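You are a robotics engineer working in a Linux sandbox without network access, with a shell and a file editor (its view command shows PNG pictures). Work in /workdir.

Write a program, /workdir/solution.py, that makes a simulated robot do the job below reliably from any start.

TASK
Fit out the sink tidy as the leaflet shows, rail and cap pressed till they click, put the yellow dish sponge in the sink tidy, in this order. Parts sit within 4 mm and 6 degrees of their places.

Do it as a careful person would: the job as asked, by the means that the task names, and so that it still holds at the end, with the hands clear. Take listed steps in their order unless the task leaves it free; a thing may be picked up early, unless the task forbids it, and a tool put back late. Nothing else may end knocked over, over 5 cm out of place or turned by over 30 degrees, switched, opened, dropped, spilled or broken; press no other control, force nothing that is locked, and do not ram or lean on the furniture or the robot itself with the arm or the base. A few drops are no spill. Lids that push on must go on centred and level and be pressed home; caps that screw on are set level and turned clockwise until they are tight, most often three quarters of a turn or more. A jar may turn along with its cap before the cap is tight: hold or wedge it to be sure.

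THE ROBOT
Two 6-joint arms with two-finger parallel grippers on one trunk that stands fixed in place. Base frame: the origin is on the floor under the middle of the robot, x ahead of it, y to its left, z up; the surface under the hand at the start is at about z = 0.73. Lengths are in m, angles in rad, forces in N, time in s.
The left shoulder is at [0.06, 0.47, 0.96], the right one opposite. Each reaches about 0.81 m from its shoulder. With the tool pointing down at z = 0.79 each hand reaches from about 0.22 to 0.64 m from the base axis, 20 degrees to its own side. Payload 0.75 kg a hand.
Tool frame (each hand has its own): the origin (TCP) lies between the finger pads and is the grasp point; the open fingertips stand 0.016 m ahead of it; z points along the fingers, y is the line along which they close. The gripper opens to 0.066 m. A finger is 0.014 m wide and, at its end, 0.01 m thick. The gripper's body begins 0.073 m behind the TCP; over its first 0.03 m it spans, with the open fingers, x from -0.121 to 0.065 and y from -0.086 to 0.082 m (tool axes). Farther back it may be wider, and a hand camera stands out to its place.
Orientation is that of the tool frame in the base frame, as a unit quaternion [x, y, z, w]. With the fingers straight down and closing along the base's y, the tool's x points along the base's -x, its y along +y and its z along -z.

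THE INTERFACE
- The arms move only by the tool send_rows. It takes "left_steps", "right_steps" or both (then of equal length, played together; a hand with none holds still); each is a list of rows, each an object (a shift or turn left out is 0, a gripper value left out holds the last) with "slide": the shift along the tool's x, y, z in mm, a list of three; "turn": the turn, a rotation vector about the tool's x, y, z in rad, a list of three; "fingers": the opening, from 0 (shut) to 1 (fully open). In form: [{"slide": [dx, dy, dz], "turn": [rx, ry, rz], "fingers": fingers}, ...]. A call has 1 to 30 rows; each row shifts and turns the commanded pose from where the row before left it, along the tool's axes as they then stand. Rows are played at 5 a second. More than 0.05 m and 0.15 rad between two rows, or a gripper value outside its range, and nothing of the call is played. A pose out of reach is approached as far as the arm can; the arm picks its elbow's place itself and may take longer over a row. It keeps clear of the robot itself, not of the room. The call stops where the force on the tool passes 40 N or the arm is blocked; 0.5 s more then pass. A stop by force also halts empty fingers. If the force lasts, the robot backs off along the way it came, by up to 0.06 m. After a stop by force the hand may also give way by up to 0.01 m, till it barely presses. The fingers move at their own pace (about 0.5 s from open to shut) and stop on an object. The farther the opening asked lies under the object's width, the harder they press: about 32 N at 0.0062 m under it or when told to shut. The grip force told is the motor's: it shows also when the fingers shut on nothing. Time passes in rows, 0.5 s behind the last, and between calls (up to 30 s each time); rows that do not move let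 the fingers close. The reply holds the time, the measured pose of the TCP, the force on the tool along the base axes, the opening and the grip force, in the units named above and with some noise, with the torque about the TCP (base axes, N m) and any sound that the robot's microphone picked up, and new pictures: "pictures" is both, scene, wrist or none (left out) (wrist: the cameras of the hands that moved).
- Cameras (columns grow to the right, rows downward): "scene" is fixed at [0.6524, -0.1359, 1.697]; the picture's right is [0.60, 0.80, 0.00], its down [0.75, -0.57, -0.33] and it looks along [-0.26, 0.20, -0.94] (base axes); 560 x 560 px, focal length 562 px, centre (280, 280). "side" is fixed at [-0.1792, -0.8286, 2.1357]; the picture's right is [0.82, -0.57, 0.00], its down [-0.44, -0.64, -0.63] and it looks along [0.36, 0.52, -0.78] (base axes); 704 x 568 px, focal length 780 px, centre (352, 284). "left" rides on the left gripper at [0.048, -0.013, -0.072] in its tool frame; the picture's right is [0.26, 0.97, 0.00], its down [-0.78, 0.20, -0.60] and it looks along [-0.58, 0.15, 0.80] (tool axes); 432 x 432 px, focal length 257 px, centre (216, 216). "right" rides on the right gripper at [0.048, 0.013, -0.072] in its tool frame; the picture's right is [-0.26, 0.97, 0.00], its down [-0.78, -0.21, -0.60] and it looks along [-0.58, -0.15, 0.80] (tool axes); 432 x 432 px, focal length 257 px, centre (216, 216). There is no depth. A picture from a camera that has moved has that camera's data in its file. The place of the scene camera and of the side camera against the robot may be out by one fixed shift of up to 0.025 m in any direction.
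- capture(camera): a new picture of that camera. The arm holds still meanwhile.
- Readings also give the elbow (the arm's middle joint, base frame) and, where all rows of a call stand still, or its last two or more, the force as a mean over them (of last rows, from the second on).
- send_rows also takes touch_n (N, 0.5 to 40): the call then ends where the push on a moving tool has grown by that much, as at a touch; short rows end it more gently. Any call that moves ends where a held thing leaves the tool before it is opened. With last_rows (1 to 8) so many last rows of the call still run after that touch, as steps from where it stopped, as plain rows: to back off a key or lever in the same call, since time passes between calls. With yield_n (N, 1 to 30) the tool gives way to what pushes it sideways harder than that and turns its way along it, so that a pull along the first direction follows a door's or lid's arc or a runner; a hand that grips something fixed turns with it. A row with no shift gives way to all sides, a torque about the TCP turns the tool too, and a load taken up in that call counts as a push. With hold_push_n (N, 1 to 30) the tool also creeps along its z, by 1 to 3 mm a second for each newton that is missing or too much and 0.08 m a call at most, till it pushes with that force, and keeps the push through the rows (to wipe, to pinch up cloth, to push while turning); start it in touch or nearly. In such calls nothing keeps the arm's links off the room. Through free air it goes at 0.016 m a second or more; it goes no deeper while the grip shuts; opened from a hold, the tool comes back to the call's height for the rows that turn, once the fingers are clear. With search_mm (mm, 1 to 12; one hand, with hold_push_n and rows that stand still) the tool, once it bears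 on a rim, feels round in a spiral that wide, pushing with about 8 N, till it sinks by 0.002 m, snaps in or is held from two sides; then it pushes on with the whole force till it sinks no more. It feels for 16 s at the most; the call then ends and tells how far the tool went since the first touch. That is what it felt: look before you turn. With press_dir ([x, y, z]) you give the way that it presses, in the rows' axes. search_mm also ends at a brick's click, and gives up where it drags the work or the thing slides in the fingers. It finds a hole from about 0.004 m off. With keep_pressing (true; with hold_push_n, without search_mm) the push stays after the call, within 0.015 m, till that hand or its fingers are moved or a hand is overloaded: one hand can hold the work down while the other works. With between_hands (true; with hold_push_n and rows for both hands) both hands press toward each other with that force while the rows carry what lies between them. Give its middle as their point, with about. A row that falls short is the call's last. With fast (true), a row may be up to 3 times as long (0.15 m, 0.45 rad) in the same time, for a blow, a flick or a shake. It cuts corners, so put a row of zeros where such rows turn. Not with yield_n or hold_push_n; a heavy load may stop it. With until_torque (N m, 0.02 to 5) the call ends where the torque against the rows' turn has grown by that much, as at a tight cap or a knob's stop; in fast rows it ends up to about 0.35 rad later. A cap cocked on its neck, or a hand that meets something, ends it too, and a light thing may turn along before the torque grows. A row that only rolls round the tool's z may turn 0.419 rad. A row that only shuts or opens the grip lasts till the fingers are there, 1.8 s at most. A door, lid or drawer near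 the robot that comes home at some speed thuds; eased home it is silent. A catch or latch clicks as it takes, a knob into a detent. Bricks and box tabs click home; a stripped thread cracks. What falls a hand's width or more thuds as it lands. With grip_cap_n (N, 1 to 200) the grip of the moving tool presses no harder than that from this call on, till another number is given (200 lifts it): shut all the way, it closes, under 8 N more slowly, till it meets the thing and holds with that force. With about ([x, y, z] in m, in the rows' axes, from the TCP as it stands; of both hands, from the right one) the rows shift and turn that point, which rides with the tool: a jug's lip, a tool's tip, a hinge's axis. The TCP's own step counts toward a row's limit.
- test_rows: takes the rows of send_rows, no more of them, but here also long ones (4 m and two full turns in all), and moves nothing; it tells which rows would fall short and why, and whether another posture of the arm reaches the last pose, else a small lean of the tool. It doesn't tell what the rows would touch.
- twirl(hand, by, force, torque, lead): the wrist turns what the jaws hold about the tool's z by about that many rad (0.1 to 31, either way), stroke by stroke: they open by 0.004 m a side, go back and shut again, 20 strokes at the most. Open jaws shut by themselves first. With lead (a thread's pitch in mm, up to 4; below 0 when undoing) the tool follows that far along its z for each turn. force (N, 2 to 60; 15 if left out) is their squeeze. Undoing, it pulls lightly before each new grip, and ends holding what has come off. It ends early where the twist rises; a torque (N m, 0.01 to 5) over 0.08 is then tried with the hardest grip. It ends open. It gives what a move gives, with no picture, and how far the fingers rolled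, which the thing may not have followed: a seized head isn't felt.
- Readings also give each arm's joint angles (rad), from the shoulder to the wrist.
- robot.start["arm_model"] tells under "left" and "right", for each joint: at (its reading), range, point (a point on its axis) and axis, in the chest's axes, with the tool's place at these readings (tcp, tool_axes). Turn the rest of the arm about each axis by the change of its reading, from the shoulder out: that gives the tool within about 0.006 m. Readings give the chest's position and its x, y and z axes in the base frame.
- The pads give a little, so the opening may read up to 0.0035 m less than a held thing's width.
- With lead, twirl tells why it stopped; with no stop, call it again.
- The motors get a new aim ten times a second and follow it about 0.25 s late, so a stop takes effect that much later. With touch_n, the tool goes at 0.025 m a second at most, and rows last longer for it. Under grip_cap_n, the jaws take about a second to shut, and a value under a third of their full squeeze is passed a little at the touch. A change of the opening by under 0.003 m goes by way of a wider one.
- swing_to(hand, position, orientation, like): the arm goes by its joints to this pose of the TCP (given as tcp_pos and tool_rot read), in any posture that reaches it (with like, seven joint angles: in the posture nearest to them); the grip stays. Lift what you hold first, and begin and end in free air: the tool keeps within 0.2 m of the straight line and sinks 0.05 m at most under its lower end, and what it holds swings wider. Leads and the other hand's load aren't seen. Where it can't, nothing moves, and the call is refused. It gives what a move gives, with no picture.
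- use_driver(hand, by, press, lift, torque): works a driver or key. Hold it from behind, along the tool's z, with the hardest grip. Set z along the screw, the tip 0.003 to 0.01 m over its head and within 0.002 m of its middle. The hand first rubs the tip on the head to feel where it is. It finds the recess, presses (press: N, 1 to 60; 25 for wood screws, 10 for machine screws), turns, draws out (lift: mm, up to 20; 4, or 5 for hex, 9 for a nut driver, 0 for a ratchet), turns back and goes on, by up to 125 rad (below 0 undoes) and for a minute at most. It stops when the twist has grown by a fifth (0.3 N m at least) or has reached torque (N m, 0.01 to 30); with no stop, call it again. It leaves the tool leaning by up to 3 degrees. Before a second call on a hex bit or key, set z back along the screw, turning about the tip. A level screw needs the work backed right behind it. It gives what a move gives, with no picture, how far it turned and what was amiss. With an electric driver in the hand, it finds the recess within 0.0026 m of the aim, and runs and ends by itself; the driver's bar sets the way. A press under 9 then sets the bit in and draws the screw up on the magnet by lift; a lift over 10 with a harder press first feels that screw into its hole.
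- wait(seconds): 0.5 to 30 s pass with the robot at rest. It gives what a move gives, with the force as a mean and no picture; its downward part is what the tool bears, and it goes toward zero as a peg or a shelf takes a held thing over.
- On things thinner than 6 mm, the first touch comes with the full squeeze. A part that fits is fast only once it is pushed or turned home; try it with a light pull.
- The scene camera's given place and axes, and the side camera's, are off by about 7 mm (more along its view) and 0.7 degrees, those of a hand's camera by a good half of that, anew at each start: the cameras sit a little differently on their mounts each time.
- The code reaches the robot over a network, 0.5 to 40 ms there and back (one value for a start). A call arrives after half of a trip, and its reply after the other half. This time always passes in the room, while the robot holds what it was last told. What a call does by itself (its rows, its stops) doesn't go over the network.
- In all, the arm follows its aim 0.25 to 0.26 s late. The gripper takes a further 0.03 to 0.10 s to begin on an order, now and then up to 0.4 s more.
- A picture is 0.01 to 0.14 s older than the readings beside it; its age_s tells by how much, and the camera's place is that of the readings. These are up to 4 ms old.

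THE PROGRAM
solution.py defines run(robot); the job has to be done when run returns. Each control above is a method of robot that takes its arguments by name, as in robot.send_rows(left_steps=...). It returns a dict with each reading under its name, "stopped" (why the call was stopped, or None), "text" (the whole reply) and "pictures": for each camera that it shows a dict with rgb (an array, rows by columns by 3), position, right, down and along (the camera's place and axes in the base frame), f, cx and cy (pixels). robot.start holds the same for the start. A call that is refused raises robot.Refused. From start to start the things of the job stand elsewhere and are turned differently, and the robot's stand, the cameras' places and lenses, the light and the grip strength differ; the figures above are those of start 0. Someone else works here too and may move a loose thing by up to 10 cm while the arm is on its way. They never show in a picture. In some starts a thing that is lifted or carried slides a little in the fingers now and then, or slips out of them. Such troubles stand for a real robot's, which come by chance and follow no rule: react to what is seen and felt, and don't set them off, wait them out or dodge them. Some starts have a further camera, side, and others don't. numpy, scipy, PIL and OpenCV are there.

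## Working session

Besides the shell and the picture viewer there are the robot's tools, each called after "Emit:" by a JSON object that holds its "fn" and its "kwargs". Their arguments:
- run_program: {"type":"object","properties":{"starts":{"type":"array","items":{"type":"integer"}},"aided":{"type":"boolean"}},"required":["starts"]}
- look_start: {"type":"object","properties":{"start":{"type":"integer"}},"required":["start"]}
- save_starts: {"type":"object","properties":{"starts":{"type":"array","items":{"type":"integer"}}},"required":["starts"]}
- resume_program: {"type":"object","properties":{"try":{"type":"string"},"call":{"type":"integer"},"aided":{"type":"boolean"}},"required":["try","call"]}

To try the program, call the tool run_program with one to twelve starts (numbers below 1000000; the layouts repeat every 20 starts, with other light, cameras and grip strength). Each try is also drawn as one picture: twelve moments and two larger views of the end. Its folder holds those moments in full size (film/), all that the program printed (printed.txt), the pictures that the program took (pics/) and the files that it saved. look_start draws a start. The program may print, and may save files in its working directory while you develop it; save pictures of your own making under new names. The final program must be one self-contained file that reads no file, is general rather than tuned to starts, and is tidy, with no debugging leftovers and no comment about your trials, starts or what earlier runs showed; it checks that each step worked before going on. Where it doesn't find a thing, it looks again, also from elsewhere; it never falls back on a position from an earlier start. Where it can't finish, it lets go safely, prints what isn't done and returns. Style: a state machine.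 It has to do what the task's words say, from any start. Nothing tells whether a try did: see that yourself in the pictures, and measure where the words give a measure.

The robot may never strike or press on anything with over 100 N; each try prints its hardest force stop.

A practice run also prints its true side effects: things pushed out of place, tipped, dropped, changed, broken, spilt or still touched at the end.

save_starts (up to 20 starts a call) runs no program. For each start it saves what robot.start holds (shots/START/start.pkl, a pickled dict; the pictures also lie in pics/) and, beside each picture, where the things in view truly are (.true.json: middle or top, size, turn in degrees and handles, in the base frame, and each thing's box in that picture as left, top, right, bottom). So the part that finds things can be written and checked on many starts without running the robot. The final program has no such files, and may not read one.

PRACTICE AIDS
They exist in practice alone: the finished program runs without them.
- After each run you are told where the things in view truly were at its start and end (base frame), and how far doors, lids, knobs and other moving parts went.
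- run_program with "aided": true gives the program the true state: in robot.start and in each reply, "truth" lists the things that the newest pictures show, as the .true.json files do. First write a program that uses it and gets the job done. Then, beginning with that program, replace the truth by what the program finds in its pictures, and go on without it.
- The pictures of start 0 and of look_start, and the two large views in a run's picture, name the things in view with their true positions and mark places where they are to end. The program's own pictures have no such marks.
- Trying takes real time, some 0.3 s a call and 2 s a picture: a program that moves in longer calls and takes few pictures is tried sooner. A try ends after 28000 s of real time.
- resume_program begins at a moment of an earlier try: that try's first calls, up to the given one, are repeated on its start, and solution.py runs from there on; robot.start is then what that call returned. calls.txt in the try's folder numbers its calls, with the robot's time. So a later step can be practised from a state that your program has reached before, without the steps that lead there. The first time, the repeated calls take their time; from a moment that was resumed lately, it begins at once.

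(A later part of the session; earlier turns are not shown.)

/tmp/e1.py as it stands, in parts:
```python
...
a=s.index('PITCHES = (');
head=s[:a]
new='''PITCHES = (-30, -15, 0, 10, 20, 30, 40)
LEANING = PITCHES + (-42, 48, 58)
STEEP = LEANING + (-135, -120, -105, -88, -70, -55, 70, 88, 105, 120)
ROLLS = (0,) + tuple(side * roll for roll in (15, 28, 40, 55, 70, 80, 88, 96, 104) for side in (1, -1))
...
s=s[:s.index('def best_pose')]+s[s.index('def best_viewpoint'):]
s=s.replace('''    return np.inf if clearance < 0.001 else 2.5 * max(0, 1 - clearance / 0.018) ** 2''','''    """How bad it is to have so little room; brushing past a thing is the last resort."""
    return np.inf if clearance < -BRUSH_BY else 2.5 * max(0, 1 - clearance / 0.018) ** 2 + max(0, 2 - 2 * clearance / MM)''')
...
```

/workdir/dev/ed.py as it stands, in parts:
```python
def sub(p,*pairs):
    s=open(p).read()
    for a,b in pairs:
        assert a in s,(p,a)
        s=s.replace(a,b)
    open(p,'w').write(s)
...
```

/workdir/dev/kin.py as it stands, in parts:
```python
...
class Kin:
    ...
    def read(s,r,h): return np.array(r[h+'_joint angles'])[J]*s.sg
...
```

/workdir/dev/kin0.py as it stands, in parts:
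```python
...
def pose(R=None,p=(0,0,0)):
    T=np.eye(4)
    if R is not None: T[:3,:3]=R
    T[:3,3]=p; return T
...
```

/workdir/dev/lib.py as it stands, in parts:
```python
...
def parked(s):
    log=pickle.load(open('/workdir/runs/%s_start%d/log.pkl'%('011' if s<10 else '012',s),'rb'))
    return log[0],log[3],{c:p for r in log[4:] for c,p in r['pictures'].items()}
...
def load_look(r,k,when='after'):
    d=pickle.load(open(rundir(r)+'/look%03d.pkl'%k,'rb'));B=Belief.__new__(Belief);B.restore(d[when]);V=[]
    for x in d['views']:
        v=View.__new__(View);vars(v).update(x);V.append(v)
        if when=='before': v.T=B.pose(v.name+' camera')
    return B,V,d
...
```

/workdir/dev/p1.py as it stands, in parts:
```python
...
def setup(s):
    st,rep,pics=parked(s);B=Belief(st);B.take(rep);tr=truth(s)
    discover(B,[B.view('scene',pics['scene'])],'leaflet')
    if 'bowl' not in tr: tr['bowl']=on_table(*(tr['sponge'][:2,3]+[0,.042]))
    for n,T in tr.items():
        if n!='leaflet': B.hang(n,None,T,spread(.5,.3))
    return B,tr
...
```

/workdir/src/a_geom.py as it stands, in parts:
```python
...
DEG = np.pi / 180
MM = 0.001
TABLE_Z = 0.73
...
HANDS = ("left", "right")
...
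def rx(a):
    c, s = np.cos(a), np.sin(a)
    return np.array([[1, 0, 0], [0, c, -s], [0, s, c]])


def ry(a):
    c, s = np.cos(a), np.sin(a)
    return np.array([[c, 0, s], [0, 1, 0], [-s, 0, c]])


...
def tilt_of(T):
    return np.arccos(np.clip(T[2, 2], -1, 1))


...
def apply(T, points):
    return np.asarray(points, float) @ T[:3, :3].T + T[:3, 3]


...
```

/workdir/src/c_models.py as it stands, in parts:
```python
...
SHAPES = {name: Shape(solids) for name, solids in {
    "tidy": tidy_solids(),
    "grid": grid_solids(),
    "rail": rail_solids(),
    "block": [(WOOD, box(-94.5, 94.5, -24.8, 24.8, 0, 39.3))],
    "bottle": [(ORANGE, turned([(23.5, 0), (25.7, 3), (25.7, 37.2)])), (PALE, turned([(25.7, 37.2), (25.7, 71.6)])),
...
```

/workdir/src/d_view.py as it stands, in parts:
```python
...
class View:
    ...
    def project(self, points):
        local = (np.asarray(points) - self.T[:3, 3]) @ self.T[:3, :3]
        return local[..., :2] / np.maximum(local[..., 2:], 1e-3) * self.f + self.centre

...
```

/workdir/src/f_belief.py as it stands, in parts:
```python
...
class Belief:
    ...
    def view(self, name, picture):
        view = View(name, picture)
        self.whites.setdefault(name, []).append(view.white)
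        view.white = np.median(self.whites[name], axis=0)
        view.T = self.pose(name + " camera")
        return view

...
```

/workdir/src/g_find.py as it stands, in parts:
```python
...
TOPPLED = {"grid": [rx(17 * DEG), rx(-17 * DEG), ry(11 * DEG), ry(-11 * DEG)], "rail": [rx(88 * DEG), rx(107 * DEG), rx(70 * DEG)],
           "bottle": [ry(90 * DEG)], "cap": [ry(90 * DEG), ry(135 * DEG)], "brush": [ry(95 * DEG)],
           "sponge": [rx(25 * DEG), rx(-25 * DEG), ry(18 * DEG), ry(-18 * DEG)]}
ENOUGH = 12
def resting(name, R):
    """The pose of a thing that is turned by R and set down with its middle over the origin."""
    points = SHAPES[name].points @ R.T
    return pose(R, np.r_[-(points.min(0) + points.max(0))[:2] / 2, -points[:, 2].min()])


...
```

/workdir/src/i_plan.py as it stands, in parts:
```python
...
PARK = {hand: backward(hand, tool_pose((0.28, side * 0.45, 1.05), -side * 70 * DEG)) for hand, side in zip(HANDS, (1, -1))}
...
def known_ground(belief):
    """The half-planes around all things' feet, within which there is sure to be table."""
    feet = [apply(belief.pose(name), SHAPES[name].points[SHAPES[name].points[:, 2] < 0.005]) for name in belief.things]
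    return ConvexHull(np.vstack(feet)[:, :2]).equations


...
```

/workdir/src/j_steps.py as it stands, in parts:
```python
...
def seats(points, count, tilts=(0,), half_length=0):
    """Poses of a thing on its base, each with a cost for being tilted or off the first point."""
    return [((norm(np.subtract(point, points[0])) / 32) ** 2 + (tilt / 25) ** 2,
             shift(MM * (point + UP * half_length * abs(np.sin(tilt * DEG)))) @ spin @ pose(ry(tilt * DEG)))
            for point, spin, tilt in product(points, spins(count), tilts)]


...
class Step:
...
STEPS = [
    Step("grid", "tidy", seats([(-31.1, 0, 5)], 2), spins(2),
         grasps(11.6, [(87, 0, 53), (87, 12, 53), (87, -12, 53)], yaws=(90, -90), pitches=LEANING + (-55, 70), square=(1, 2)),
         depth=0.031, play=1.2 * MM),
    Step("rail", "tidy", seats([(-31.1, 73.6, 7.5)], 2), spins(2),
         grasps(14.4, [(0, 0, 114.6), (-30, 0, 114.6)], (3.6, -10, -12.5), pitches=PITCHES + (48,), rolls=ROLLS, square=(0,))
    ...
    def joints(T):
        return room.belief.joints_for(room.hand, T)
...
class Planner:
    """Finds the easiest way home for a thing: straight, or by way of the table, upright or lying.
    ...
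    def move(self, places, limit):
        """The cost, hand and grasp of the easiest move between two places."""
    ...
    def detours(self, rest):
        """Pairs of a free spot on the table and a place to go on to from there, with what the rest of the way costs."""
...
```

```bash
cd /workdir && cat > dev/p7.py <<'E'
# p7.py name run:look ... : why a toppled thing has no plan
exec(open("/workdir/dev/p1.py").read().split("def one")[0])
def desc(g):
    return '%s p%s z%s'%('firm' if g.firm else 'leg',(g.T[:3,3]/MM).round(0),g.T[:3,2].round(2))
def one(a):
    r,k=a.split(':');B,V,d=load_look(r,int(k));t=time.time();name=sys.argv[1];step=[s for s in STEPS if s.name==name][0]
    for h in HANDS: B.joints[h]=PARK[h]
    G=known_ground(B);P=Planner(B,step,G);T=B.pose(name);o=[]
    o.append('%s mid %s up %s tilt %.0f'%(a,apply(T,SHAPES[name].middle),T[:3,2],tilt_of(T)/DEG))
    picks=[(c,g,h) for c,g,h in P.grasps if P.ease(h,P.here,g)[0]<np.inf]
    o.append('  picks %d: '%len(picks)+'; '.join('%s %s %.1f'%(h[0],desc(g),P.ease(h,P.here,g)[0]) for c,g,h in picks[:4]))
    for spot in {s for s,_,_ in P.detours(resting(name,TOPPLED[name][0]))}:
        n1=sum(P.ease(h,spot,g)[0]<np.inf for c,g,h in picks)
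        n2=P.move((step,spot),np.inf)[0]
        S=spot.seats[0][1]
        if n1 or n2<np.inf: o.append('   spot %s yaw %.0f first %d second %.1f'%(apply(S,SHAPES[name].middle)[:2],np.arctan2(S[1,2],S[0,2])/DEG,n1,n2))
    print('\n'.join(o),'%.0fs'%(time.time()-t),flush=True)
if __name__=='__main__': Pool(2).map(one,sys.argv[2:],1)
E
timeout 550 ./py dev/p7.py rail 023_start43:30 023_start44:28 023_start45:28 023_start46:32 023_start53:29
```

```text
023_start44:28 mid [ 0.52 -0.    0.73] up [ 0.99 -0.13  0.05] tilt 87
  picks 60: r leg p[ 75. -12.  40.] z[0. 1. 0.] 7.9; r leg p[ 75. -12.  40.] z[-0.  1. -0.] 6.6; r leg p[ 75. -12.  40.] z[0. 1. 0.] 8.2; r leg p[ 75. -12.  40.] z[0. 1. 0.] 7.5
   spot [0.54 0.08] yaw -0 first 21 second inf
   spot [0.54 0.02] yaw 180 first 0 second 9.1
   spot [0.54 0.02] yaw -0 first 38 second inf
   spot [0.54 0.12] yaw 180 first 0 second 8.0
   spot [0.54 0.06] yaw -0 first 30 second inf
   spot [0.54 0.12] yaw -0 first 8 second inf
   spot [0.54 0.08] yaw 180 first 0 second 8.2
   spot [0.54 0.06] yaw 180 first 0 second 8.2 17s
023_start43:30 mid [ 0.43 -0.02  0.76] up [ 0.64  0.69 -0.33] tilt 109
  picks 207: l leg p[76.  9. 42.] z[-0.13 -0.97 -0.22] 13.1; l leg p[76.  9. 42.] z[-0.13 -0.97 -0.22] 9.9; l leg p[75.  9. 40.] z[-0. -1. -0.] 9.8; l leg p[75.  9. 40.] z[ 0. -1.  0.] 4.3
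   spot [ 0.56 -0.06] yaw -0 first 14 second inf
   spot [ 0.56 -0.02] yaw 180 first 0 second 10.2
   spot [ 0.56 -0.06] yaw 180 first 0 second 8.3
   spot [ 0.56 -0.02] yaw -0 first 17 second inf 18s
023_start45:28 mid [0.61 0.07 0.74] up [ 0.95 -0.31  0.03] tilt 88
  picks 19: l leg p[75. 12. 37.] z[-0.   -0.97  0.26] 1.9; l leg p[75. 12. 37.] z[ 0.   -0.97  0.26] 5.7; l leg p[76. 12. 37.] z[-0.07 -0.97  0.25] 5.8; l leg p[75. 10. 64.] z[ 0.   -0.87  0.5 ] 8.8
   spot [0.58 0.04] yaw -0 first 10 second inf
   spot [0.6  0.08] yaw 180 first 0 second 9.0
   spot [0.6  0.08] yaw -0 first 13 second inf
   spot [0.58 0.04] yaw 180 first 0 second 14.7 10s
023_start46:32 mid [ 0.62 -0.18  0.75] up [ 0.78  0.56 -0.28] tilt 106
  picks 96: r leg p[75.  8. 66.] z[ 0.   -0.87  0.5 ] 1.1; r leg p[74.  8. 66.] z[ 0.13 -0.87  0.48] 1.5; r leg p[76.  8. 66.] z[-0.13 -0.87  0.48] 1.2; r leg p[76.  8. 66.] z[-0.13 -0.87  0.48] 1.2
   spot [ 0.58 -0.  ] yaw -0 first 3 second inf
   spot [ 0.58 -0.04] yaw 180 first 0 second 9.4
   spot [0.58 0.02] yaw -0 first 3 second inf
   spot [0.58 0.02] yaw 180 first 0 second 17.4
   spot [ 0.58 -0.04] yaw -0 first 2 second inf
   spot [0.58 0.  ] yaw 180 first 0 second 9.9 13s
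023_start53:29 mid [0.52 0.14 0.76] up [-0.93  0.02 -0.38] tilt 112
  picks 229: l leg p[75.  8. 75.] z[-0.   -0.87 -0.5 ] 1.1; l leg p[75.  6. 46.] z[-0.   -0.71 -0.71] 2.4; l leg p[76.  8. 74.] z[-0.13 -0.87 -0.48] 1.0; l leg p[74.  8. 74.] z[ 0.13 -0.87 -0.48] 0.8 8s
```

```bash
cd /workdir && (timeout 560 ./py dev/p1.py > v/p1.txt 2>&1 &) ; grep -n "DROP sponge" runs/023_start48/log.txt runs/023_start51/log.txt; n=$(grep "DROP sponge" runs/023_start48/log.txt | cut -d' ' -f1); ./lg 023_start48 $n $((n+60)) "arrive|support|guess" | head -90
```

```text
runs/023_start48/log.txt:631:652 1072s DROP sponge [0.4 0.1 0.9]
runs/023_start51/log.txt:673:752 1244s DROP sponge [0.4 0.1 0.9]
652 DROP sponge [0.4 0.1 0.9]
654 STATE recover sponge left
654 SLIP sponge [0.445 0.069 0.899]
656 STATE seek sponge left
661   loose hands 0.80 0.81
661   refind sponge 0 38 0.32
661   refind sponge 0.12 33 0.61
661   look#117 scene left right
661 STATE calibrate sponge left
661 STATE choose sponge left
663   refind sponge 0 21 0.43
663   refind sponge 0.12 24 0.79
663   look#118 scene
663 STATE inspect sponge left
663 watch left 1.09
668   look#119 scene left
668 STATE choose sponge left
671   refind sponge 0 37 0.19
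671   refind sponge 0.12 36 0.39
671   look#120 scene
671 STATE seek sponge left
675   loose hands 0.81 0.82
675   refind sponge 0 40 0.31
675   refind sponge 0.12 32 0.63
675   look#121 scene left right
675 STATE calibrate sponge left
675 STATE choose sponge left
677   refind sponge 0 21 0.38
677   refind sponge 0.12 25 0.88
677   look#122 scene
677 STATE inspect sponge left
677 watch left 1.81
682   look#123 scene left
682 STATE choose sponge left
685   look#124 scene
687 direct sponge inf None
687 STATE choose sponge left
689   look#125 scene
691 direct sponge inf None
691 STATE choose sponge left
693   look#126 scene
695 direct sponge inf None
695 STATE choose sponge left
697   look#127 scene
699 direct sponge inf None
699 STATE choose sponge left
701   look#128 scene
703 direct sponge inf None
703 STATE give_up sponge left
703 STATE let_go sponge left
703 ABANDON sponge
703 STATE choose sponge left
705   look#129 scene
705 END real 1674s
```

```bash
cd /workdir && cat dev/l2.py dev/l3.py dev/falls.py dev/q9.py; ./py dev/l2.py 023_start48:119:scene,left:sponge 023_start48:123:scene,left:sponge; n=$(grep "DROP sponge" runs/023_start51/log.txt | cut -d' ' -f1); ./lg 023_start51 $n $((n+80)) "arrive|support|guess|refind" | head -60
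```

```text
# l2.py run:look:cam:name ... zoom on things
exec(open("/workdir/dev/lib.py").read())
ims=[];lab=[]
for a in sys.argv[1:]:
    r,k,c,n=a.split(':');B,V,d=load_look(r,int(k))
    for v in V:
        if v.name[0] in c: outlines(B,v);ims.append(crop(v,B.pose(n),SHAPES[n],420,1.15));lab.append('%s %s %s'%(r[-7:],k,v.name))
montage(ims,cols=4,labels=lab)
# l3.py run:look:cam ... whole pictures
exec(open("/workdir/dev/lib.py").read())
ims=[];lab=[]
for a in sys.argv[1:]:
    r,k,c=a.split(':');B,V,d=load_look(r,int(k))
    for v in V:
        if v.name[0] in c: outlines(B,v,B.trackable());ims.append(draw(v,2));lab.append(a)
montage(ims,cols=min(3,len(ims)),size=1500//min(3,max(2,len(ims))),labels=lab)
# falls.py run [name]: each inspect look, cropped, with the believed and true centre
exec(open("/workdir/dev/lib.py").read())
TRUE={'grid':'drain grid','rail':'cloth rail','bottle':'soap bottle','cap':'soap cap','brush':'pot brush'}
ims=[];lab=[]
for d in sorted(glob.glob('/workdir/runs/%s*'%sys.argv[1]),key=lambda d:int(d.split('start')[-1])):
    cur=None;seen=set();C=pickle.load(open(d+'/calls.pkl','rb'))
    for l in open(d+'/log.txt'):
        w=l.split()
        if len(w)>5 and w[2]=='STATE': cur=w[3:5]
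        if len(w)>2 and w[2].startswith('look#') and cur[0]=='inspect' and cur[1] not in seen and cur[1] in sys.argv[2]:
            n=cur[1];seen.add(n);k=int(w[2][5:]);B,V,x=load_look(d.split('/')[-1],k)
            tr=[t for c in C[:int(w[0])] for t in (c[2].get('truth') or []) if isinstance(t,dict) and t['name']==TRUE.get(n) and 'centre' in t]
            if not tr: tr=[t for c in C[:int(w[0])] if isinstance(c[2].get('truth'),dict) for t in c[2]['truth']['things'] if t['name']==TRUE.get(n) and 'centre' in t]
            print(d[-2:],n,k,n in B.things,np.round(apply(B.pose(n),SHAPES[n].middle)*1e3),'%.0f'%(tilt_of(B.pose(n))/DEG),tr and (tr[-1]['centre'],tr[-1]['tilt']))
            v=V[int(os.environ.get('CAM',0))];outlines(B,v,[n] if n in B.things else ['tidy']);ims.append(crop(v,B.pose(n),SHAPES[n],300,float(os.environ.get('PAD',1.7))));lab.append('%s %s %d'%(d[-2:],n,k))
montage(ims,cols=6,labels=lab,size=260)
# q9.py run look name : replay an inspect
exec(open("/workdir/dev/lib.py").read())
def note(*a): print(*[np.round(x,3) if isinstance(x,(float,np.ndarray)) else x for x in a])
B,V,d=load_look(sys.argv[1],int(sys.argv[2]),'before');name=sys.argv[3];T=B.pose(name);B.forget(name);track(B,V);t=time.time()
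holders=[IN_BLOCK]*(name=='rail')+[(s.base,s.seats[0][1]) for s in STEPS if s.name==name]
print(discover(B,V,name,around(T@shift(SHAPES[name].middle),.12),rests_of(name),holders),time.time()-t)
print(apply(B.pose(name),SHAPES[name].middle)*1e3,tilt_of(B.pose(name))/DEG)
ims=[]
for v in V:
    v.T=B.pose(v.name+' camera');outlines(B,v,B.trackable());ims.append(crop(v,B.pose(name),SHAPES[name],500,1.5))
montage(ims,cols=2)
if len(sys.argv)>4:
    st=[s for s in STEPS if s.name==name][0];print(Planner(B,st,known_ground(B)).plan()[1:])
if len(sys.argv)>4:
    P=Planner(B,st,known_ground(B));print(B.pose(name))
    for c0,g,h in P.grasps:
        c,seat=P.ease(h,P.here,g)
        if c<np.inf:
            T=seat@g.T;q=B.joints_for(h,T)
            print(h,'g %.1f'%g.cost,g.T[:3,3]/MM,'z in thing',g.T[:3,2],'cost %.1f'%c,'z',T[:3,2],'strain %.1f'%strain(q),'clear %.1f'%(Room(B,h,[name]).clearance(q,g.loose)/MM),'seat %.1f'%P.ease(h,st,g)[0])
    print(len(list(P.detours(resting(name,TOPPLED[name][0])))))
752 DROP sponge [0.4 0.1 0.9]
754 STATE recover sponge left
754 SLIP sponge [0.4 0.1 0.9]
756 STATE seek sponge left
762   loose hands 0.85 0.85
762   look#129 scene left right
762 STATE calibrate sponge left
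762 STATE choose sponge left
765   look#130 scene
765 STATE inspect sponge left
766 watch left 0.90
771   look#131 scene left
771 STATE choose sponge left
775   look#132 scene
777 direct sponge 10.71 right
777 detour [0.440 -0.300] 9.70 10.50
777 detour [0.440 -0.300] 9.70 10.50
777 detour [0.440 -0.300] 9.70 10.50
777 STATE approach sponge right
782   loose hands 0.69 0.68
782   look#133 right scene
782 STATE choose sponge right
785   look#134 scene
785 STATE inspect sponge right
786 watch right 1.35
791   look#135 scene right
791 STATE choose sponge right
794   look#136 scene
794 STATE seek sponge right
799   loose hands 0.84 0.86
799   look#137 scene left right
799 STATE calibrate sponge right
799 STATE choose sponge right
802   look#138 scene
802 STATE inspect sponge right
803 watch left 0.95
808   look#139 scene left
808 STATE choose sponge right
812   look#140 scene
814 direct sponge inf None
814 STATE choose sponge right
817   look#141 scene
819 direct sponge inf None
819 detour [0.420 0.240] 15.40 18.77
819 detour [0.420 0.260] 14.29 17.66
819 STATE approach sponge left
824   loose hands 0.61 0.61
824   look#142 left scene
824 STATE choose sponge left
828   look#143 scene
828 STATE inspect sponge left
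829 watch right 1.82
```

```bash
cd /workdir && ./py dev/l2.py 023_start48:119:slr:sponge 023_start48:123:slr:sponge 023_start51:131:slr:sponge 023_start51:135:slr:sponge
```

```text
(no output)
```

View /workdir/v/m.png

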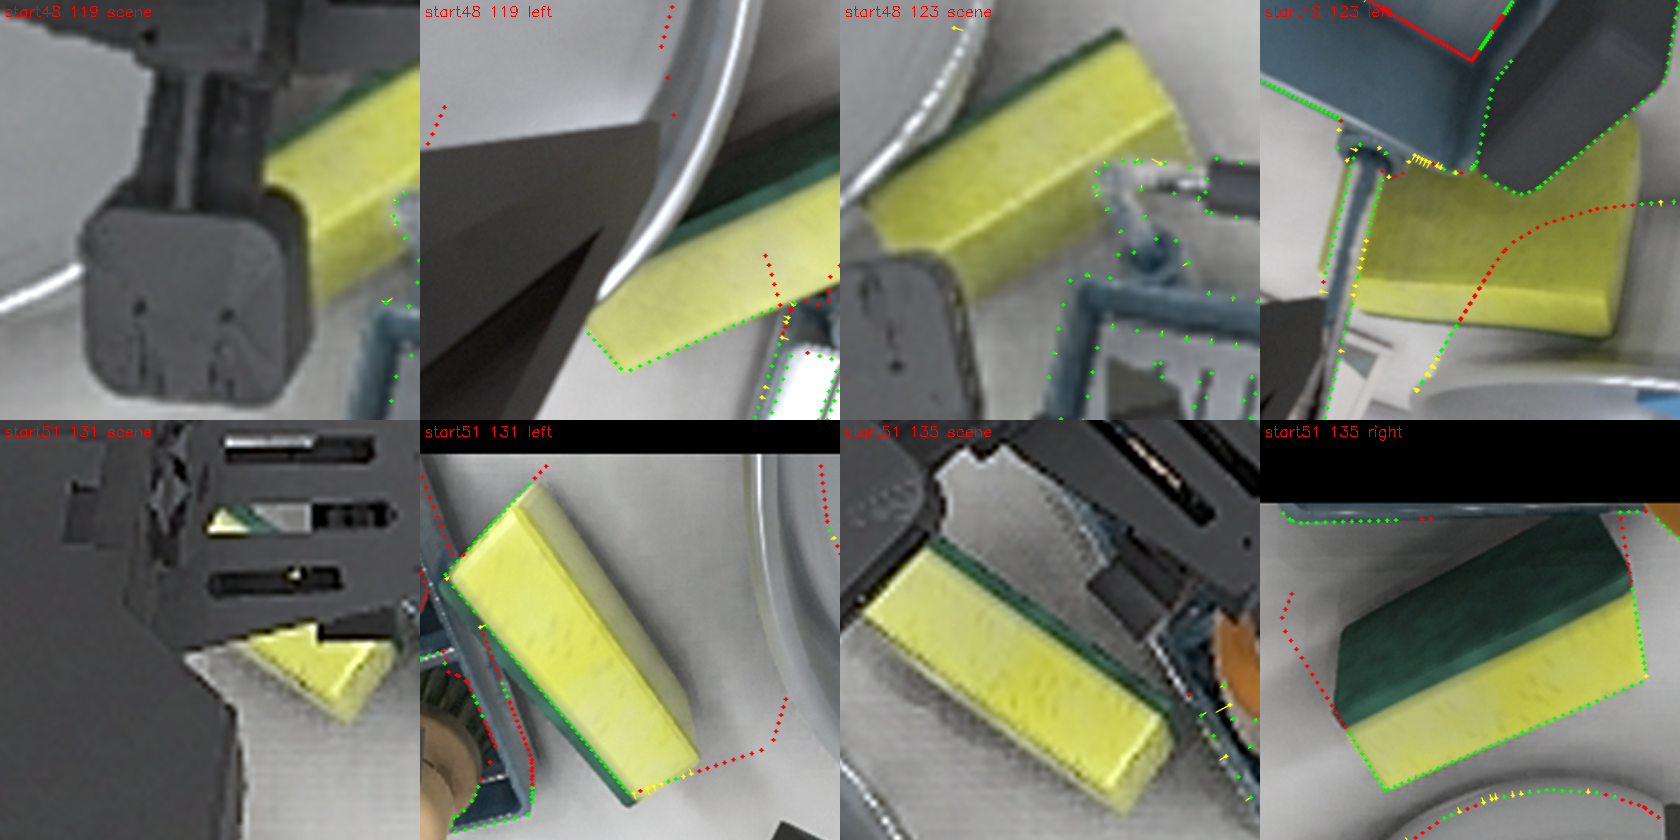

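```bash
cd /workdir && cat dev/mont.py; cat > dev/g7.py <<'E'
exec(open("/workdir/dev/p1.py").read().split("def one")[0])
ims=[];lab=[]
for s in range(20):
    B,tr=setup(s);st,rep,pics=parked(s);v=B.view('scene',pics['scene'])
    x,y=np.mgrid[1.0:0.0:-0.003,0.75:-0.75:-0.003];P=np.c_[x.ravel(),y.ravel(),np.full(x.size,TABLE_Z)]
    px=v.project(P).reshape(*x.shape,2).astype('f4');im=cv2.remap(np.uint8(v.rgb),px[...,0],px[...,1],cv2.INTER_LINEAR)
    G=known_ground(B);m=((P[:,:2]@G[:,:2].T+G[:,2]).max(1).reshape(x.shape));im[abs(m)<.002]=(255,0,0)
    ims.append(im);lab.append(str(s))
cv2.imwrite('v/m.png',np.vstack([np.hstack(ims[k:k+4]) for k in range(0,20,4)])[...,::-1])
E
./py dev/g7.py; cat v/p1.txt
```

```text
import sys,cv2,numpy as np
def montage(ims,out='v/m.png',cols=4,size=None,labels=None,rgb=True):
    ims=[im if size is None else cv2.resize(im,(size,int(size*im.shape[0]/im.shape[1])),interpolation=cv2.INTER_CUBIC if size>im.shape[1] else cv2.INTER_AREA) for im in ims]
    h=max(i.shape[0] for i in ims);w=max(i.shape[1] for i in ims);rows=(len(ims)+cols-1)//cols
    W=np.zeros((rows*h,min(cols,len(ims))*w,3),'u1')
    for k,im in enumerate(ims):
        im=im.copy()
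        if im.ndim==2: im=np.dstack([im]*3)
        cv2.putText(im,str(k if labels is None else labels[k]),(4,16),0,0.5,(255,0,0) if rgb else (0,0,255),1)
        W[k//cols*h:k//cols*h+im.shape[0],k%cols*w:k%cols*w+im.shape[1]]=im
    cv2.imwrite(out,W[...,::-1] if rgb else W)
if __name__=='__main__':
    import os
    fs=sys.argv[3:]
    montage([cv2.imread(f) for f in fs],cols=int(sys.argv[1]),size=int(sys.argv[2]) or None,labels=[os.path.basename(f)[:-4] for f in fs],rgb=False)
0 17s 
1 17s 
3 14s 
2 19s 
4 17s 
5 25s 
```

View /workdir/v/m.png

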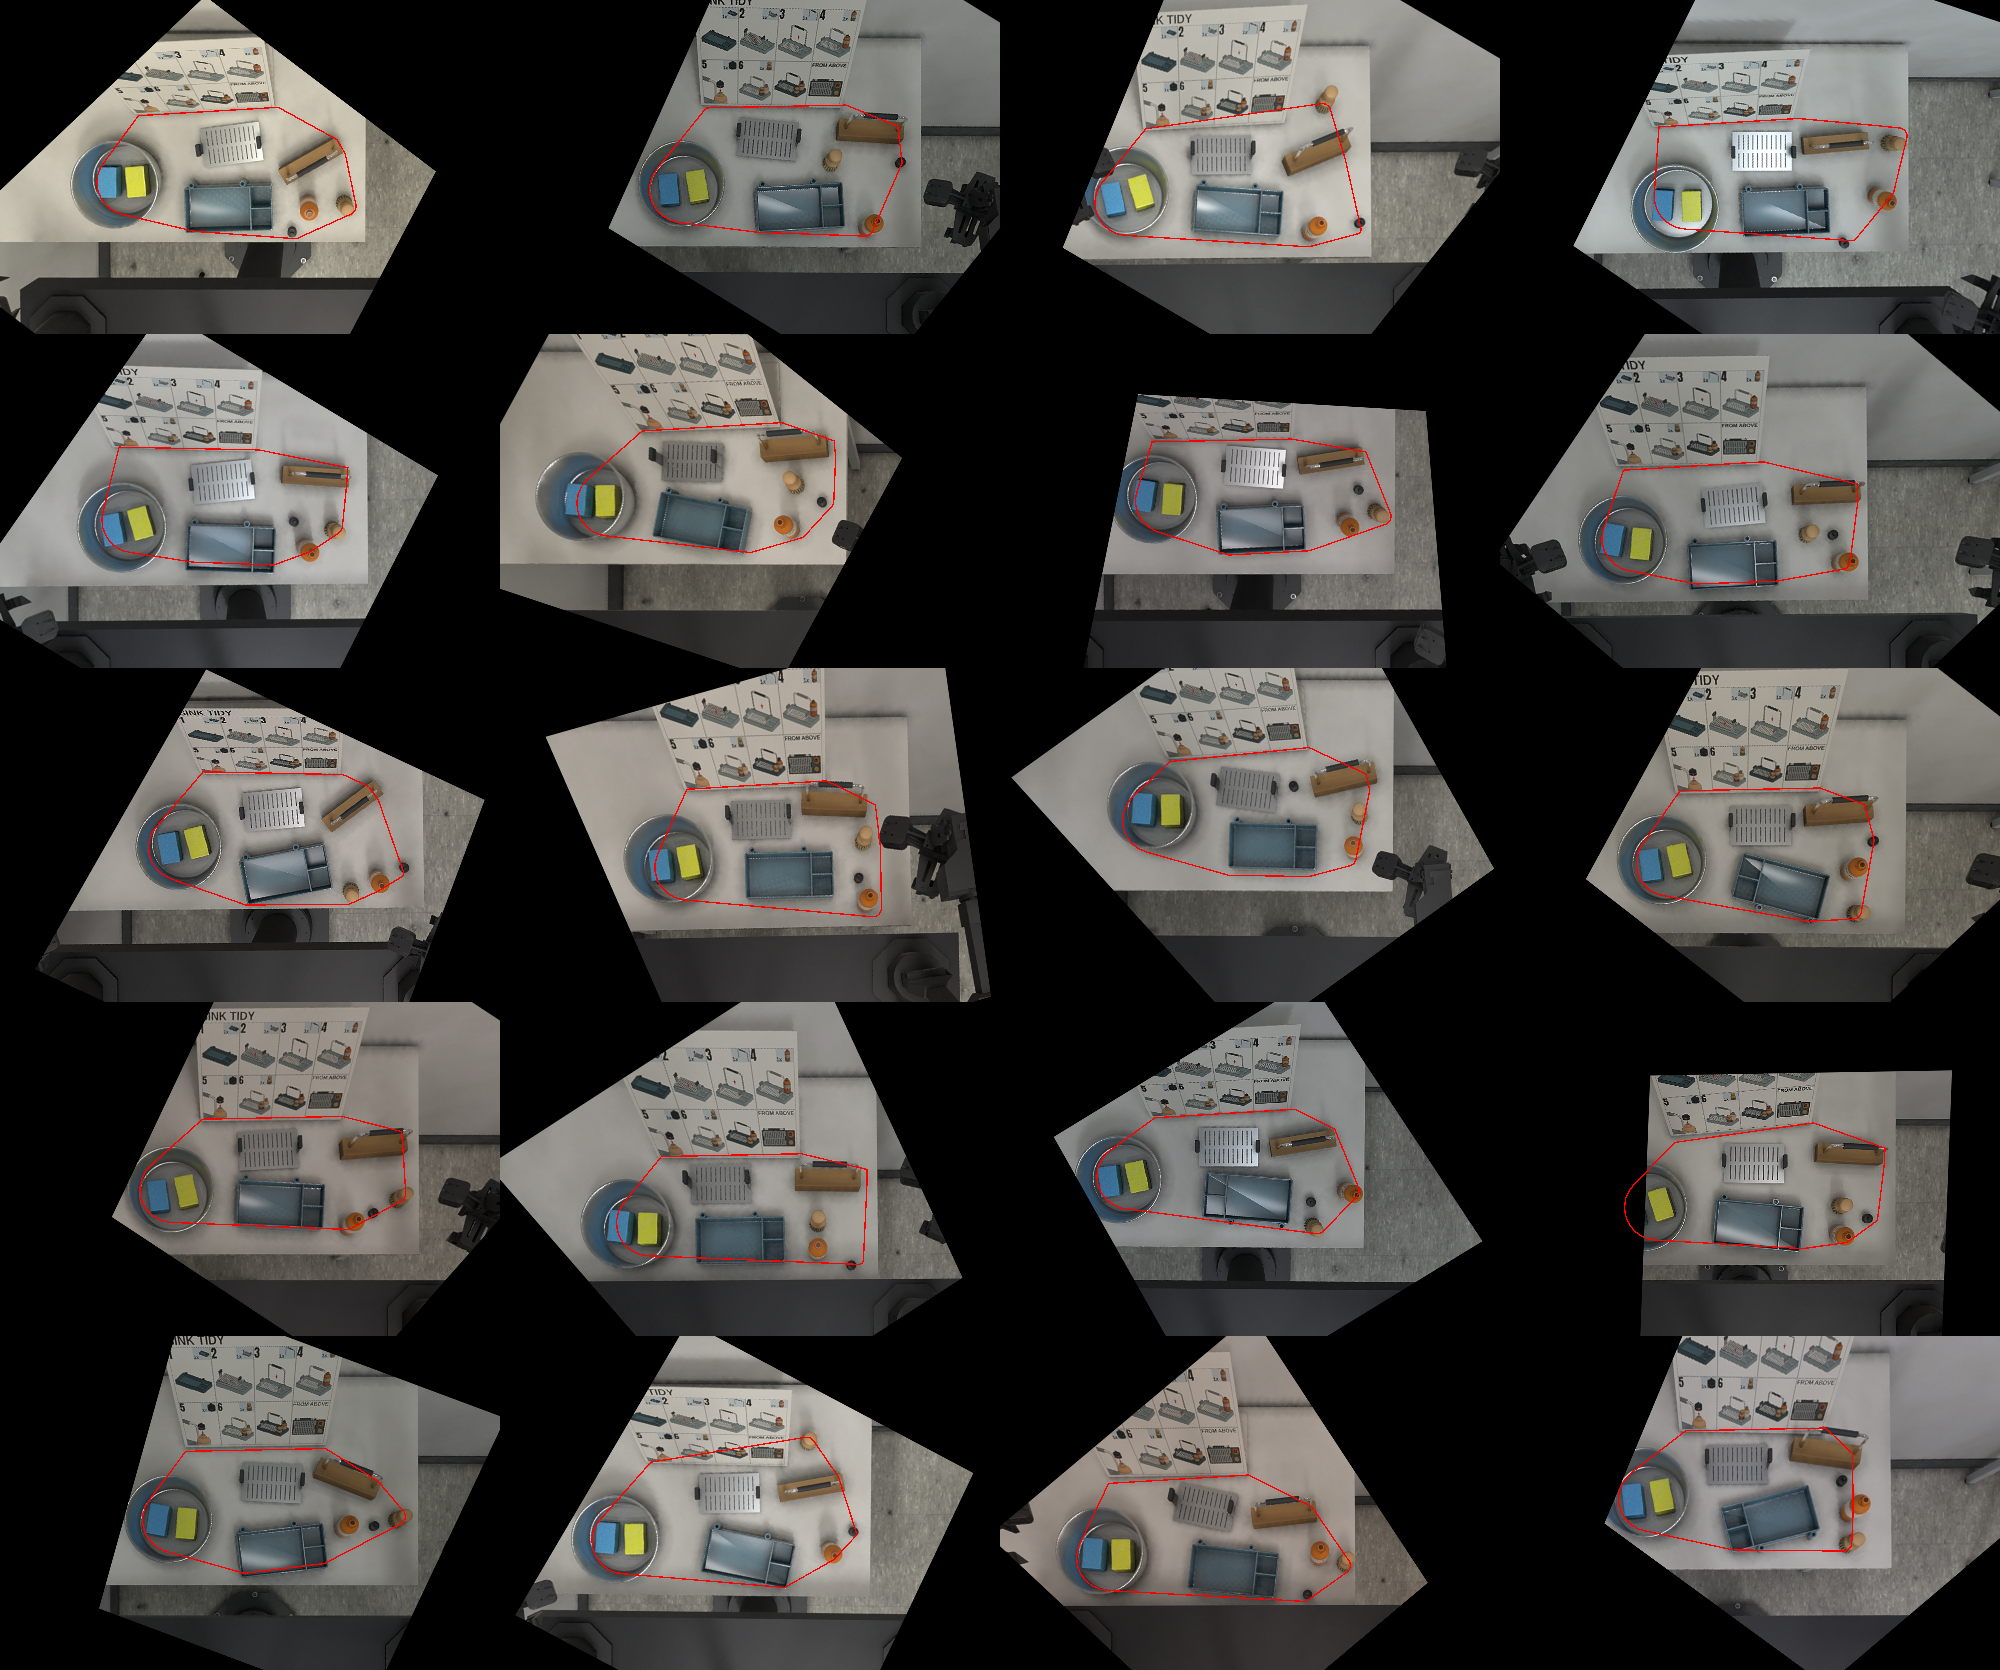

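```bash
cd /workdir && cat dev/ed.py && cat v/p1.txt && rm -rf src_ctx8a && cp -r src src_ctx8a && cat > /tmp/e1.py <<'E'
exec(open('/workdir/dev/ed.py').read())
sub('g_find','''"sponge": [rx(25 * DEG), rx(-25 * DEG), ry(18 * DEG), ry(-18 * DEG)]}''','''"sponge": [rx(90 * DEG), rx(25 * DEG), rx(-25 * DEG), ry(18 * DEG), ry(-18 * DEG)]}''')
E
grep -n "def sub" -A8 dev/ed.py
```

```text
def sub(p,*pairs):
    s=open(p).read()
    for a,b in pairs:
        assert a in s,(p,a)
        s=s.replace(a,b)
    open(p,'w').write(s)
def cut(p,a,b,new):
    s=open(p).read();i=s.index(a);j=s.index(b,i) if b else len(s);open(p,'w').write(s[:i]+new+s[j:])
0 17s 
1 17s 
3 14s 
2 19s 
4 17s 
5 25s 
6 19s 
8 15s 
7 33s 
9 14s 
10 14s cap r30[-0,6]
12 13s 
11 34s 
1:def sub(p,*pairs):
2-    s=open(p).read()
3-    for a,b in pairs:
4-        assert a in s,(p,a)
5-        s=s.replace(a,b)
6-    open(p,'w').write(s)
7-def cut(p,a,b,new):
8-    s=open(p).read();i=s.index(a);j=s.index(b,i) if b else len(s);open(p,'w').write(s[:i]+new+s[j:])
```

```bash
cd /workdir && cat src/d_view.py
```

```text
# ---------------------------------------------------------------- pictures

def ramp(x, low, high):
    return np.clip((x - low) / (high - low), 0, 1)


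def coldness(colour):
    return (colour[..., 2] - colour[..., 0]) / (colour[..., 2] + colour[..., 0] + 0.12)


def looks_like(colour):
    """How well white-balanced colours fit each material, from 0 to 1."""
    light, cold = colour[..., 1], coldness(colour)
    blue, warm = ramp(cold, 0.04, 0.11), ramp(-cold, 0.05, 0.14)
    pale = (1 - blue) * (1 - warm) * ramp(light, 0.3, 0.45)
    black = ramp(light, 0.52, 0.36) * (1 - warm) * ramp(cold, 0.16, 0.09)
    fits = {BLUE: blue, RIM: blue, ORANGE: warm, WOOD: warm, YELLOW: warm, BRISTLE: ramp(-cold, 0.02, 0.08),
            BLACK: black, FINGER: black, SLOT: 1 - warm, HOLE: 1 - warm,
            PALE: pale, STEEL: np.maximum(pale, 0.5 * blue), INK: ramp(light, 0.85, 0.65)}
    return np.stack([fits.get(material, np.ones_like(light)) for material in range(MASK + 1)], -1)


class View:
    """One picture, with the place of its camera as the robot gave it."""

    def __init__(self, name, picture):
        self.name = name
        self.given = pose(np.array([picture[k] for k in ("right", "down", "along")]).T, picture["position"])
        self.given[:3, :3] = rot(rotvec(self.given))
        self.T = self.given.copy()
        self.f, self.centre = picture["f"], np.array([picture["cx"], picture["cy"]]) - 0.5
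        self.rgb = picture["rgb"]
        self.size = np.array(self.rgb.shape[1::-1])
        self.white = self.table_colour()

    def table_colour(self):
        """The colour of the bare table, or failing that of the pale parts of the picture."""
        pixels = np.mgrid[0:self.size[0]:6, 0:self.size[1]:6].reshape(2, -1).T
        colours = self.rgb[pixels[:, 1], pixels[:, 0]].astype(float)
        spots = self.on_plane(pixels, TABLE_Z)
        pale = (np.ptp(colours, axis=1) < 0.26 * colours.max(1)) & (colours[:, 1] > 0.6 * np.percentile(colours[:, 1], 93))
        table = pale & (abs(spots[:, 0] - 0.48) < 0.24) & (abs(spots[:, 1]) < 0.45)
        colours = colours[table if table.sum() > 150 else pale if pale.any() else slice(None)]
        return np.median(colours[colours[:, 1] >= np.percentile(colours[:, 1], 35)], axis=0) + 1

    def project(self, points):
        local = (np.asarray(points) - self.T[:3, 3]) @ self.T[:3, :3]
        return local[..., :2] / np.maximum(local[..., 2:], 1e-3) * self.f + self.centre

    def depth(self, points):
        return (np.asarray(points) - self.T[:3, 3]) @ self.T[:3, 2]

    def rays(self, pixels):
        flat = (np.asarray(pixels, float) - self.centre) / self.f
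        return np.concatenate([flat, np.ones_like(flat[..., :1])], -1) @ self.T[:3, :3].T

    def on_plane(self, pixels, z):
        rays = self.rays(pixels)
        return self.T[:3, 3] + rays * (z - self.T[2, 3]) / np.minimum(rays[..., 2:], -1e-3)

    def inside(self, pixels, margin=0):
        return np.all((pixels >= margin) & (pixels <= self.size - 1 - margin), axis=-1)

    def sample(self, pixels):
        """White-balanced colours at the pixels."""
        return np.stack([map_coordinates(self.rgb[..., c], [pixels[..., 1], pixels[..., 0]], "f4", order=1, mode="nearest")
                         for c in range(3)], -1) / self.white

    def cast(self, scene, pixels):
        """Depth, scene entry and material seen at the pixels; scene lists (shape, pose)."""
        rays = self.rays(pixels)
        depth, which, material = np.full(len(rays), np.inf), np.full(len(rays), -1), np.zeros(len(rays), int)
        for k, (shape, T) in enumerate(scene):
            d, solid = shape.cast(apply(inv(T), self.T[:3, 3]), rays @ T[:3, :3])
            hit = d < depth
            depth[hit], which[hit], material[hit] = d[hit], k, shape.material[solid[hit]]
        return depth, which, material


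class Outline:
    """Points on the visible outlines of one shape in one view, and the picture's edges that match them."""

    def __init__(self, view, scene, k):
        shape, T = scene[k]
        facing = shape.faces @ np.r_[apply(inv(T), view.T[:3, 3]), 1] > 0
        index = np.flatnonzero((facing[:, 0] != facing[:, 1]) & (shape.material[shape.owner] != MASK))
        ends = apply(T, shape.points[shape.edges[index]])
        depth = view.depth(ends)
        index, ends = index[depth.min(1) > 0.015], ends[depth.min(1) > 0.015]
        length = np.minimum(norm(np.diff(view.project(ends), axis=1)[:, 0], axis=1), 1000)
        spacing = np.clip(length.sum() / 40, 2, 4)
        marks = np.arange(spacing / 2, length.sum(), spacing)
        e = np.searchsorted(np.cumsum(length), marks)
        self.edge, self.along = index[e], (np.cumsum(length)[e] - marks) / length[e]
        corners = shape.points[shape.edges[self.edge]]
        self.local = corners[:, 0] + self.along[:, None] * (corners[:, 1] - corners[:, 0])
        points = apply(T, self.local)
        self.pixel = view.project(points)
        tangent = np.diff(view.project(ends[e]), axis=1)[:, 0]
        self.normal = tangent[:, ::-1] * [1, -1] / (norm(tangent, axis=1)[:, None] + 1e-9)
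        inward = view.project(points + 0.01 * (apply(T, shape.centres[shape.owner[self.edge]]) - points)) - self.pixel
        self.normal *= np.where((inward * self.normal).sum(1) > 0, -1, 1)[:, None]
        self.inner = shape.material[shape.owner[self.edge]]
        self.plain = ~np.isin(self.inner, (BRISTLE, STEEL)) & ((self.inner != BLUE) | (self.local[:, 2] > 0.012))
        self.keep(view.inside(self.pixel, 3))
        n, depth = len(self.edge), view.depth(apply(T, self.local))
        d, which, material = view.cast(scene, np.vstack([self.pixel + s * self.normal for s in (-0.4, 0.4, 2, -2)]))
        d, which, material = d.reshape(4, n), which.reshape(4, n), material.reshape(4, n)
        self.outer = material[1]
        seen = (which[0] == k) & (material[0] == self.inner) & (d[1] > depth - 0.004)
        seen &= (which[3] == k) | (d[3] > depth)
        self.keep(seen & (material[1] == material[2]) & contrasts(self.inner, self.outer))

    def keep(self, chosen):
        for key, value in vars(self).items():
            setattr(self, key, value[chosen])

    def match(self, view, reach):
        """Looks up to reach pixels to both sides of each point for an edge with the right colours."""
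        steps = np.arange(-np.ceil(reach) - 2.5, np.ceil(reach) + 2.6, 0.5)
        line = self.pixel[:, None] + steps[:, None] * self.normal[:, None]
        side = (self.normal[:, ::-1] * [1, -1])[:, None]
        colour = sum(view.sample(line + s * side) for s in (-1, 0, 1)) / 3
        n, rows = len(steps), np.arange(len(self.pixel))
        change = colour[:, 5:n - 3] - colour[:, 3:n - 5]
        light = change.mean(2)
        strength = np.sqrt(light ** 2 + 4 * ((change - light[..., None]) ** 2).mean(2))
        fits = looks_like(colour)
        inner, outer = fits[rows, :, self.inner], fits[rows, :, self.outer]
        glossy = (self.inner == BLACK) & (self.outer == ORANGE)
        inner[glossy] = ramp(-coldness(colour[glossy]), 0.4, 0.25)
        fit = np.maximum(inner[:, :n - 8], inner[:, 1:n - 7]) * np.maximum(outer[:, 8:], outer[:, 7:-1])
        own = np.isin(self.inner, COLOURED) & (self.outer == NOTHING)
        fit[own] *= (1 - np.minimum(inner[own, 8:], inner[own, 7:-1])) * ramp(colour[own, 8:, 1], 0.2, 0.33)
        darker = np.isin(self.inner, (BLACK, FINGER, SLOT, HOLE))
        fit[darker] *= light[darker] > 0
        fit[self.inner == RIM] *= light[self.inner == RIM] < 0
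        peak = (strength[:, 1:-1] >= strength[:, :-2]) & (strength[:, 1:-1] > strength[:, 2:])
        quality = peak * fit[:, 1:-1] * np.sqrt(ramp(strength[:, 1:-1], 0.015, 0.2)) * view.inside(line[:, 5:-5], 2)
        best = (quality * np.exp(-0.5 * (steps[5:-5] / (0.7 * reach)) ** 2)).argmax(1)
        a, b, c = (strength[rows, best + j] for j in range(3))
        self.offset = steps[best + 5] + 0.25 * (a - c) / np.minimum(a - 2 * b + c, -1e-9) * peak[rows, best]
        self.quality = np.where(quality[rows, best] > 0.2, quality[rows, best], 0)
        self.target = self.pixel + self.offset[:, None] * self.normal
        return self

    def agreed(self):
        """For each plainly visible point, whether the picture has its edge there; of the slots, all alike, few count."""
        counted = self.plain & ((self.inner != SLOT) | (np.arange(len(self.inner)) % 11 == 0))
        return ((self.quality > 0) & (abs(self.offset) < 1.2))[counted]


WARM = (ORANGE, WOOD, YELLOW, BRISTLE)
COLOURED = WARM + (BLUE, BLACK, FINGER)


def contrasts(inner, outer):
    """Whether an outline between these two materials shows in a picture."""
    return ~((inner == outer) | np.isin(outer, (FINGER, MASK)) | np.isin(inner, WARM) & np.isin(outer, WARM)
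             | (inner == PALE) & (outer == NOTHING) | (inner == FINGER) & (outer == BLACK)
             | (inner == RIM) & (outer != BLUE) | (inner == BLUE) & np.isin(outer, (RIM, HOLE)))
```

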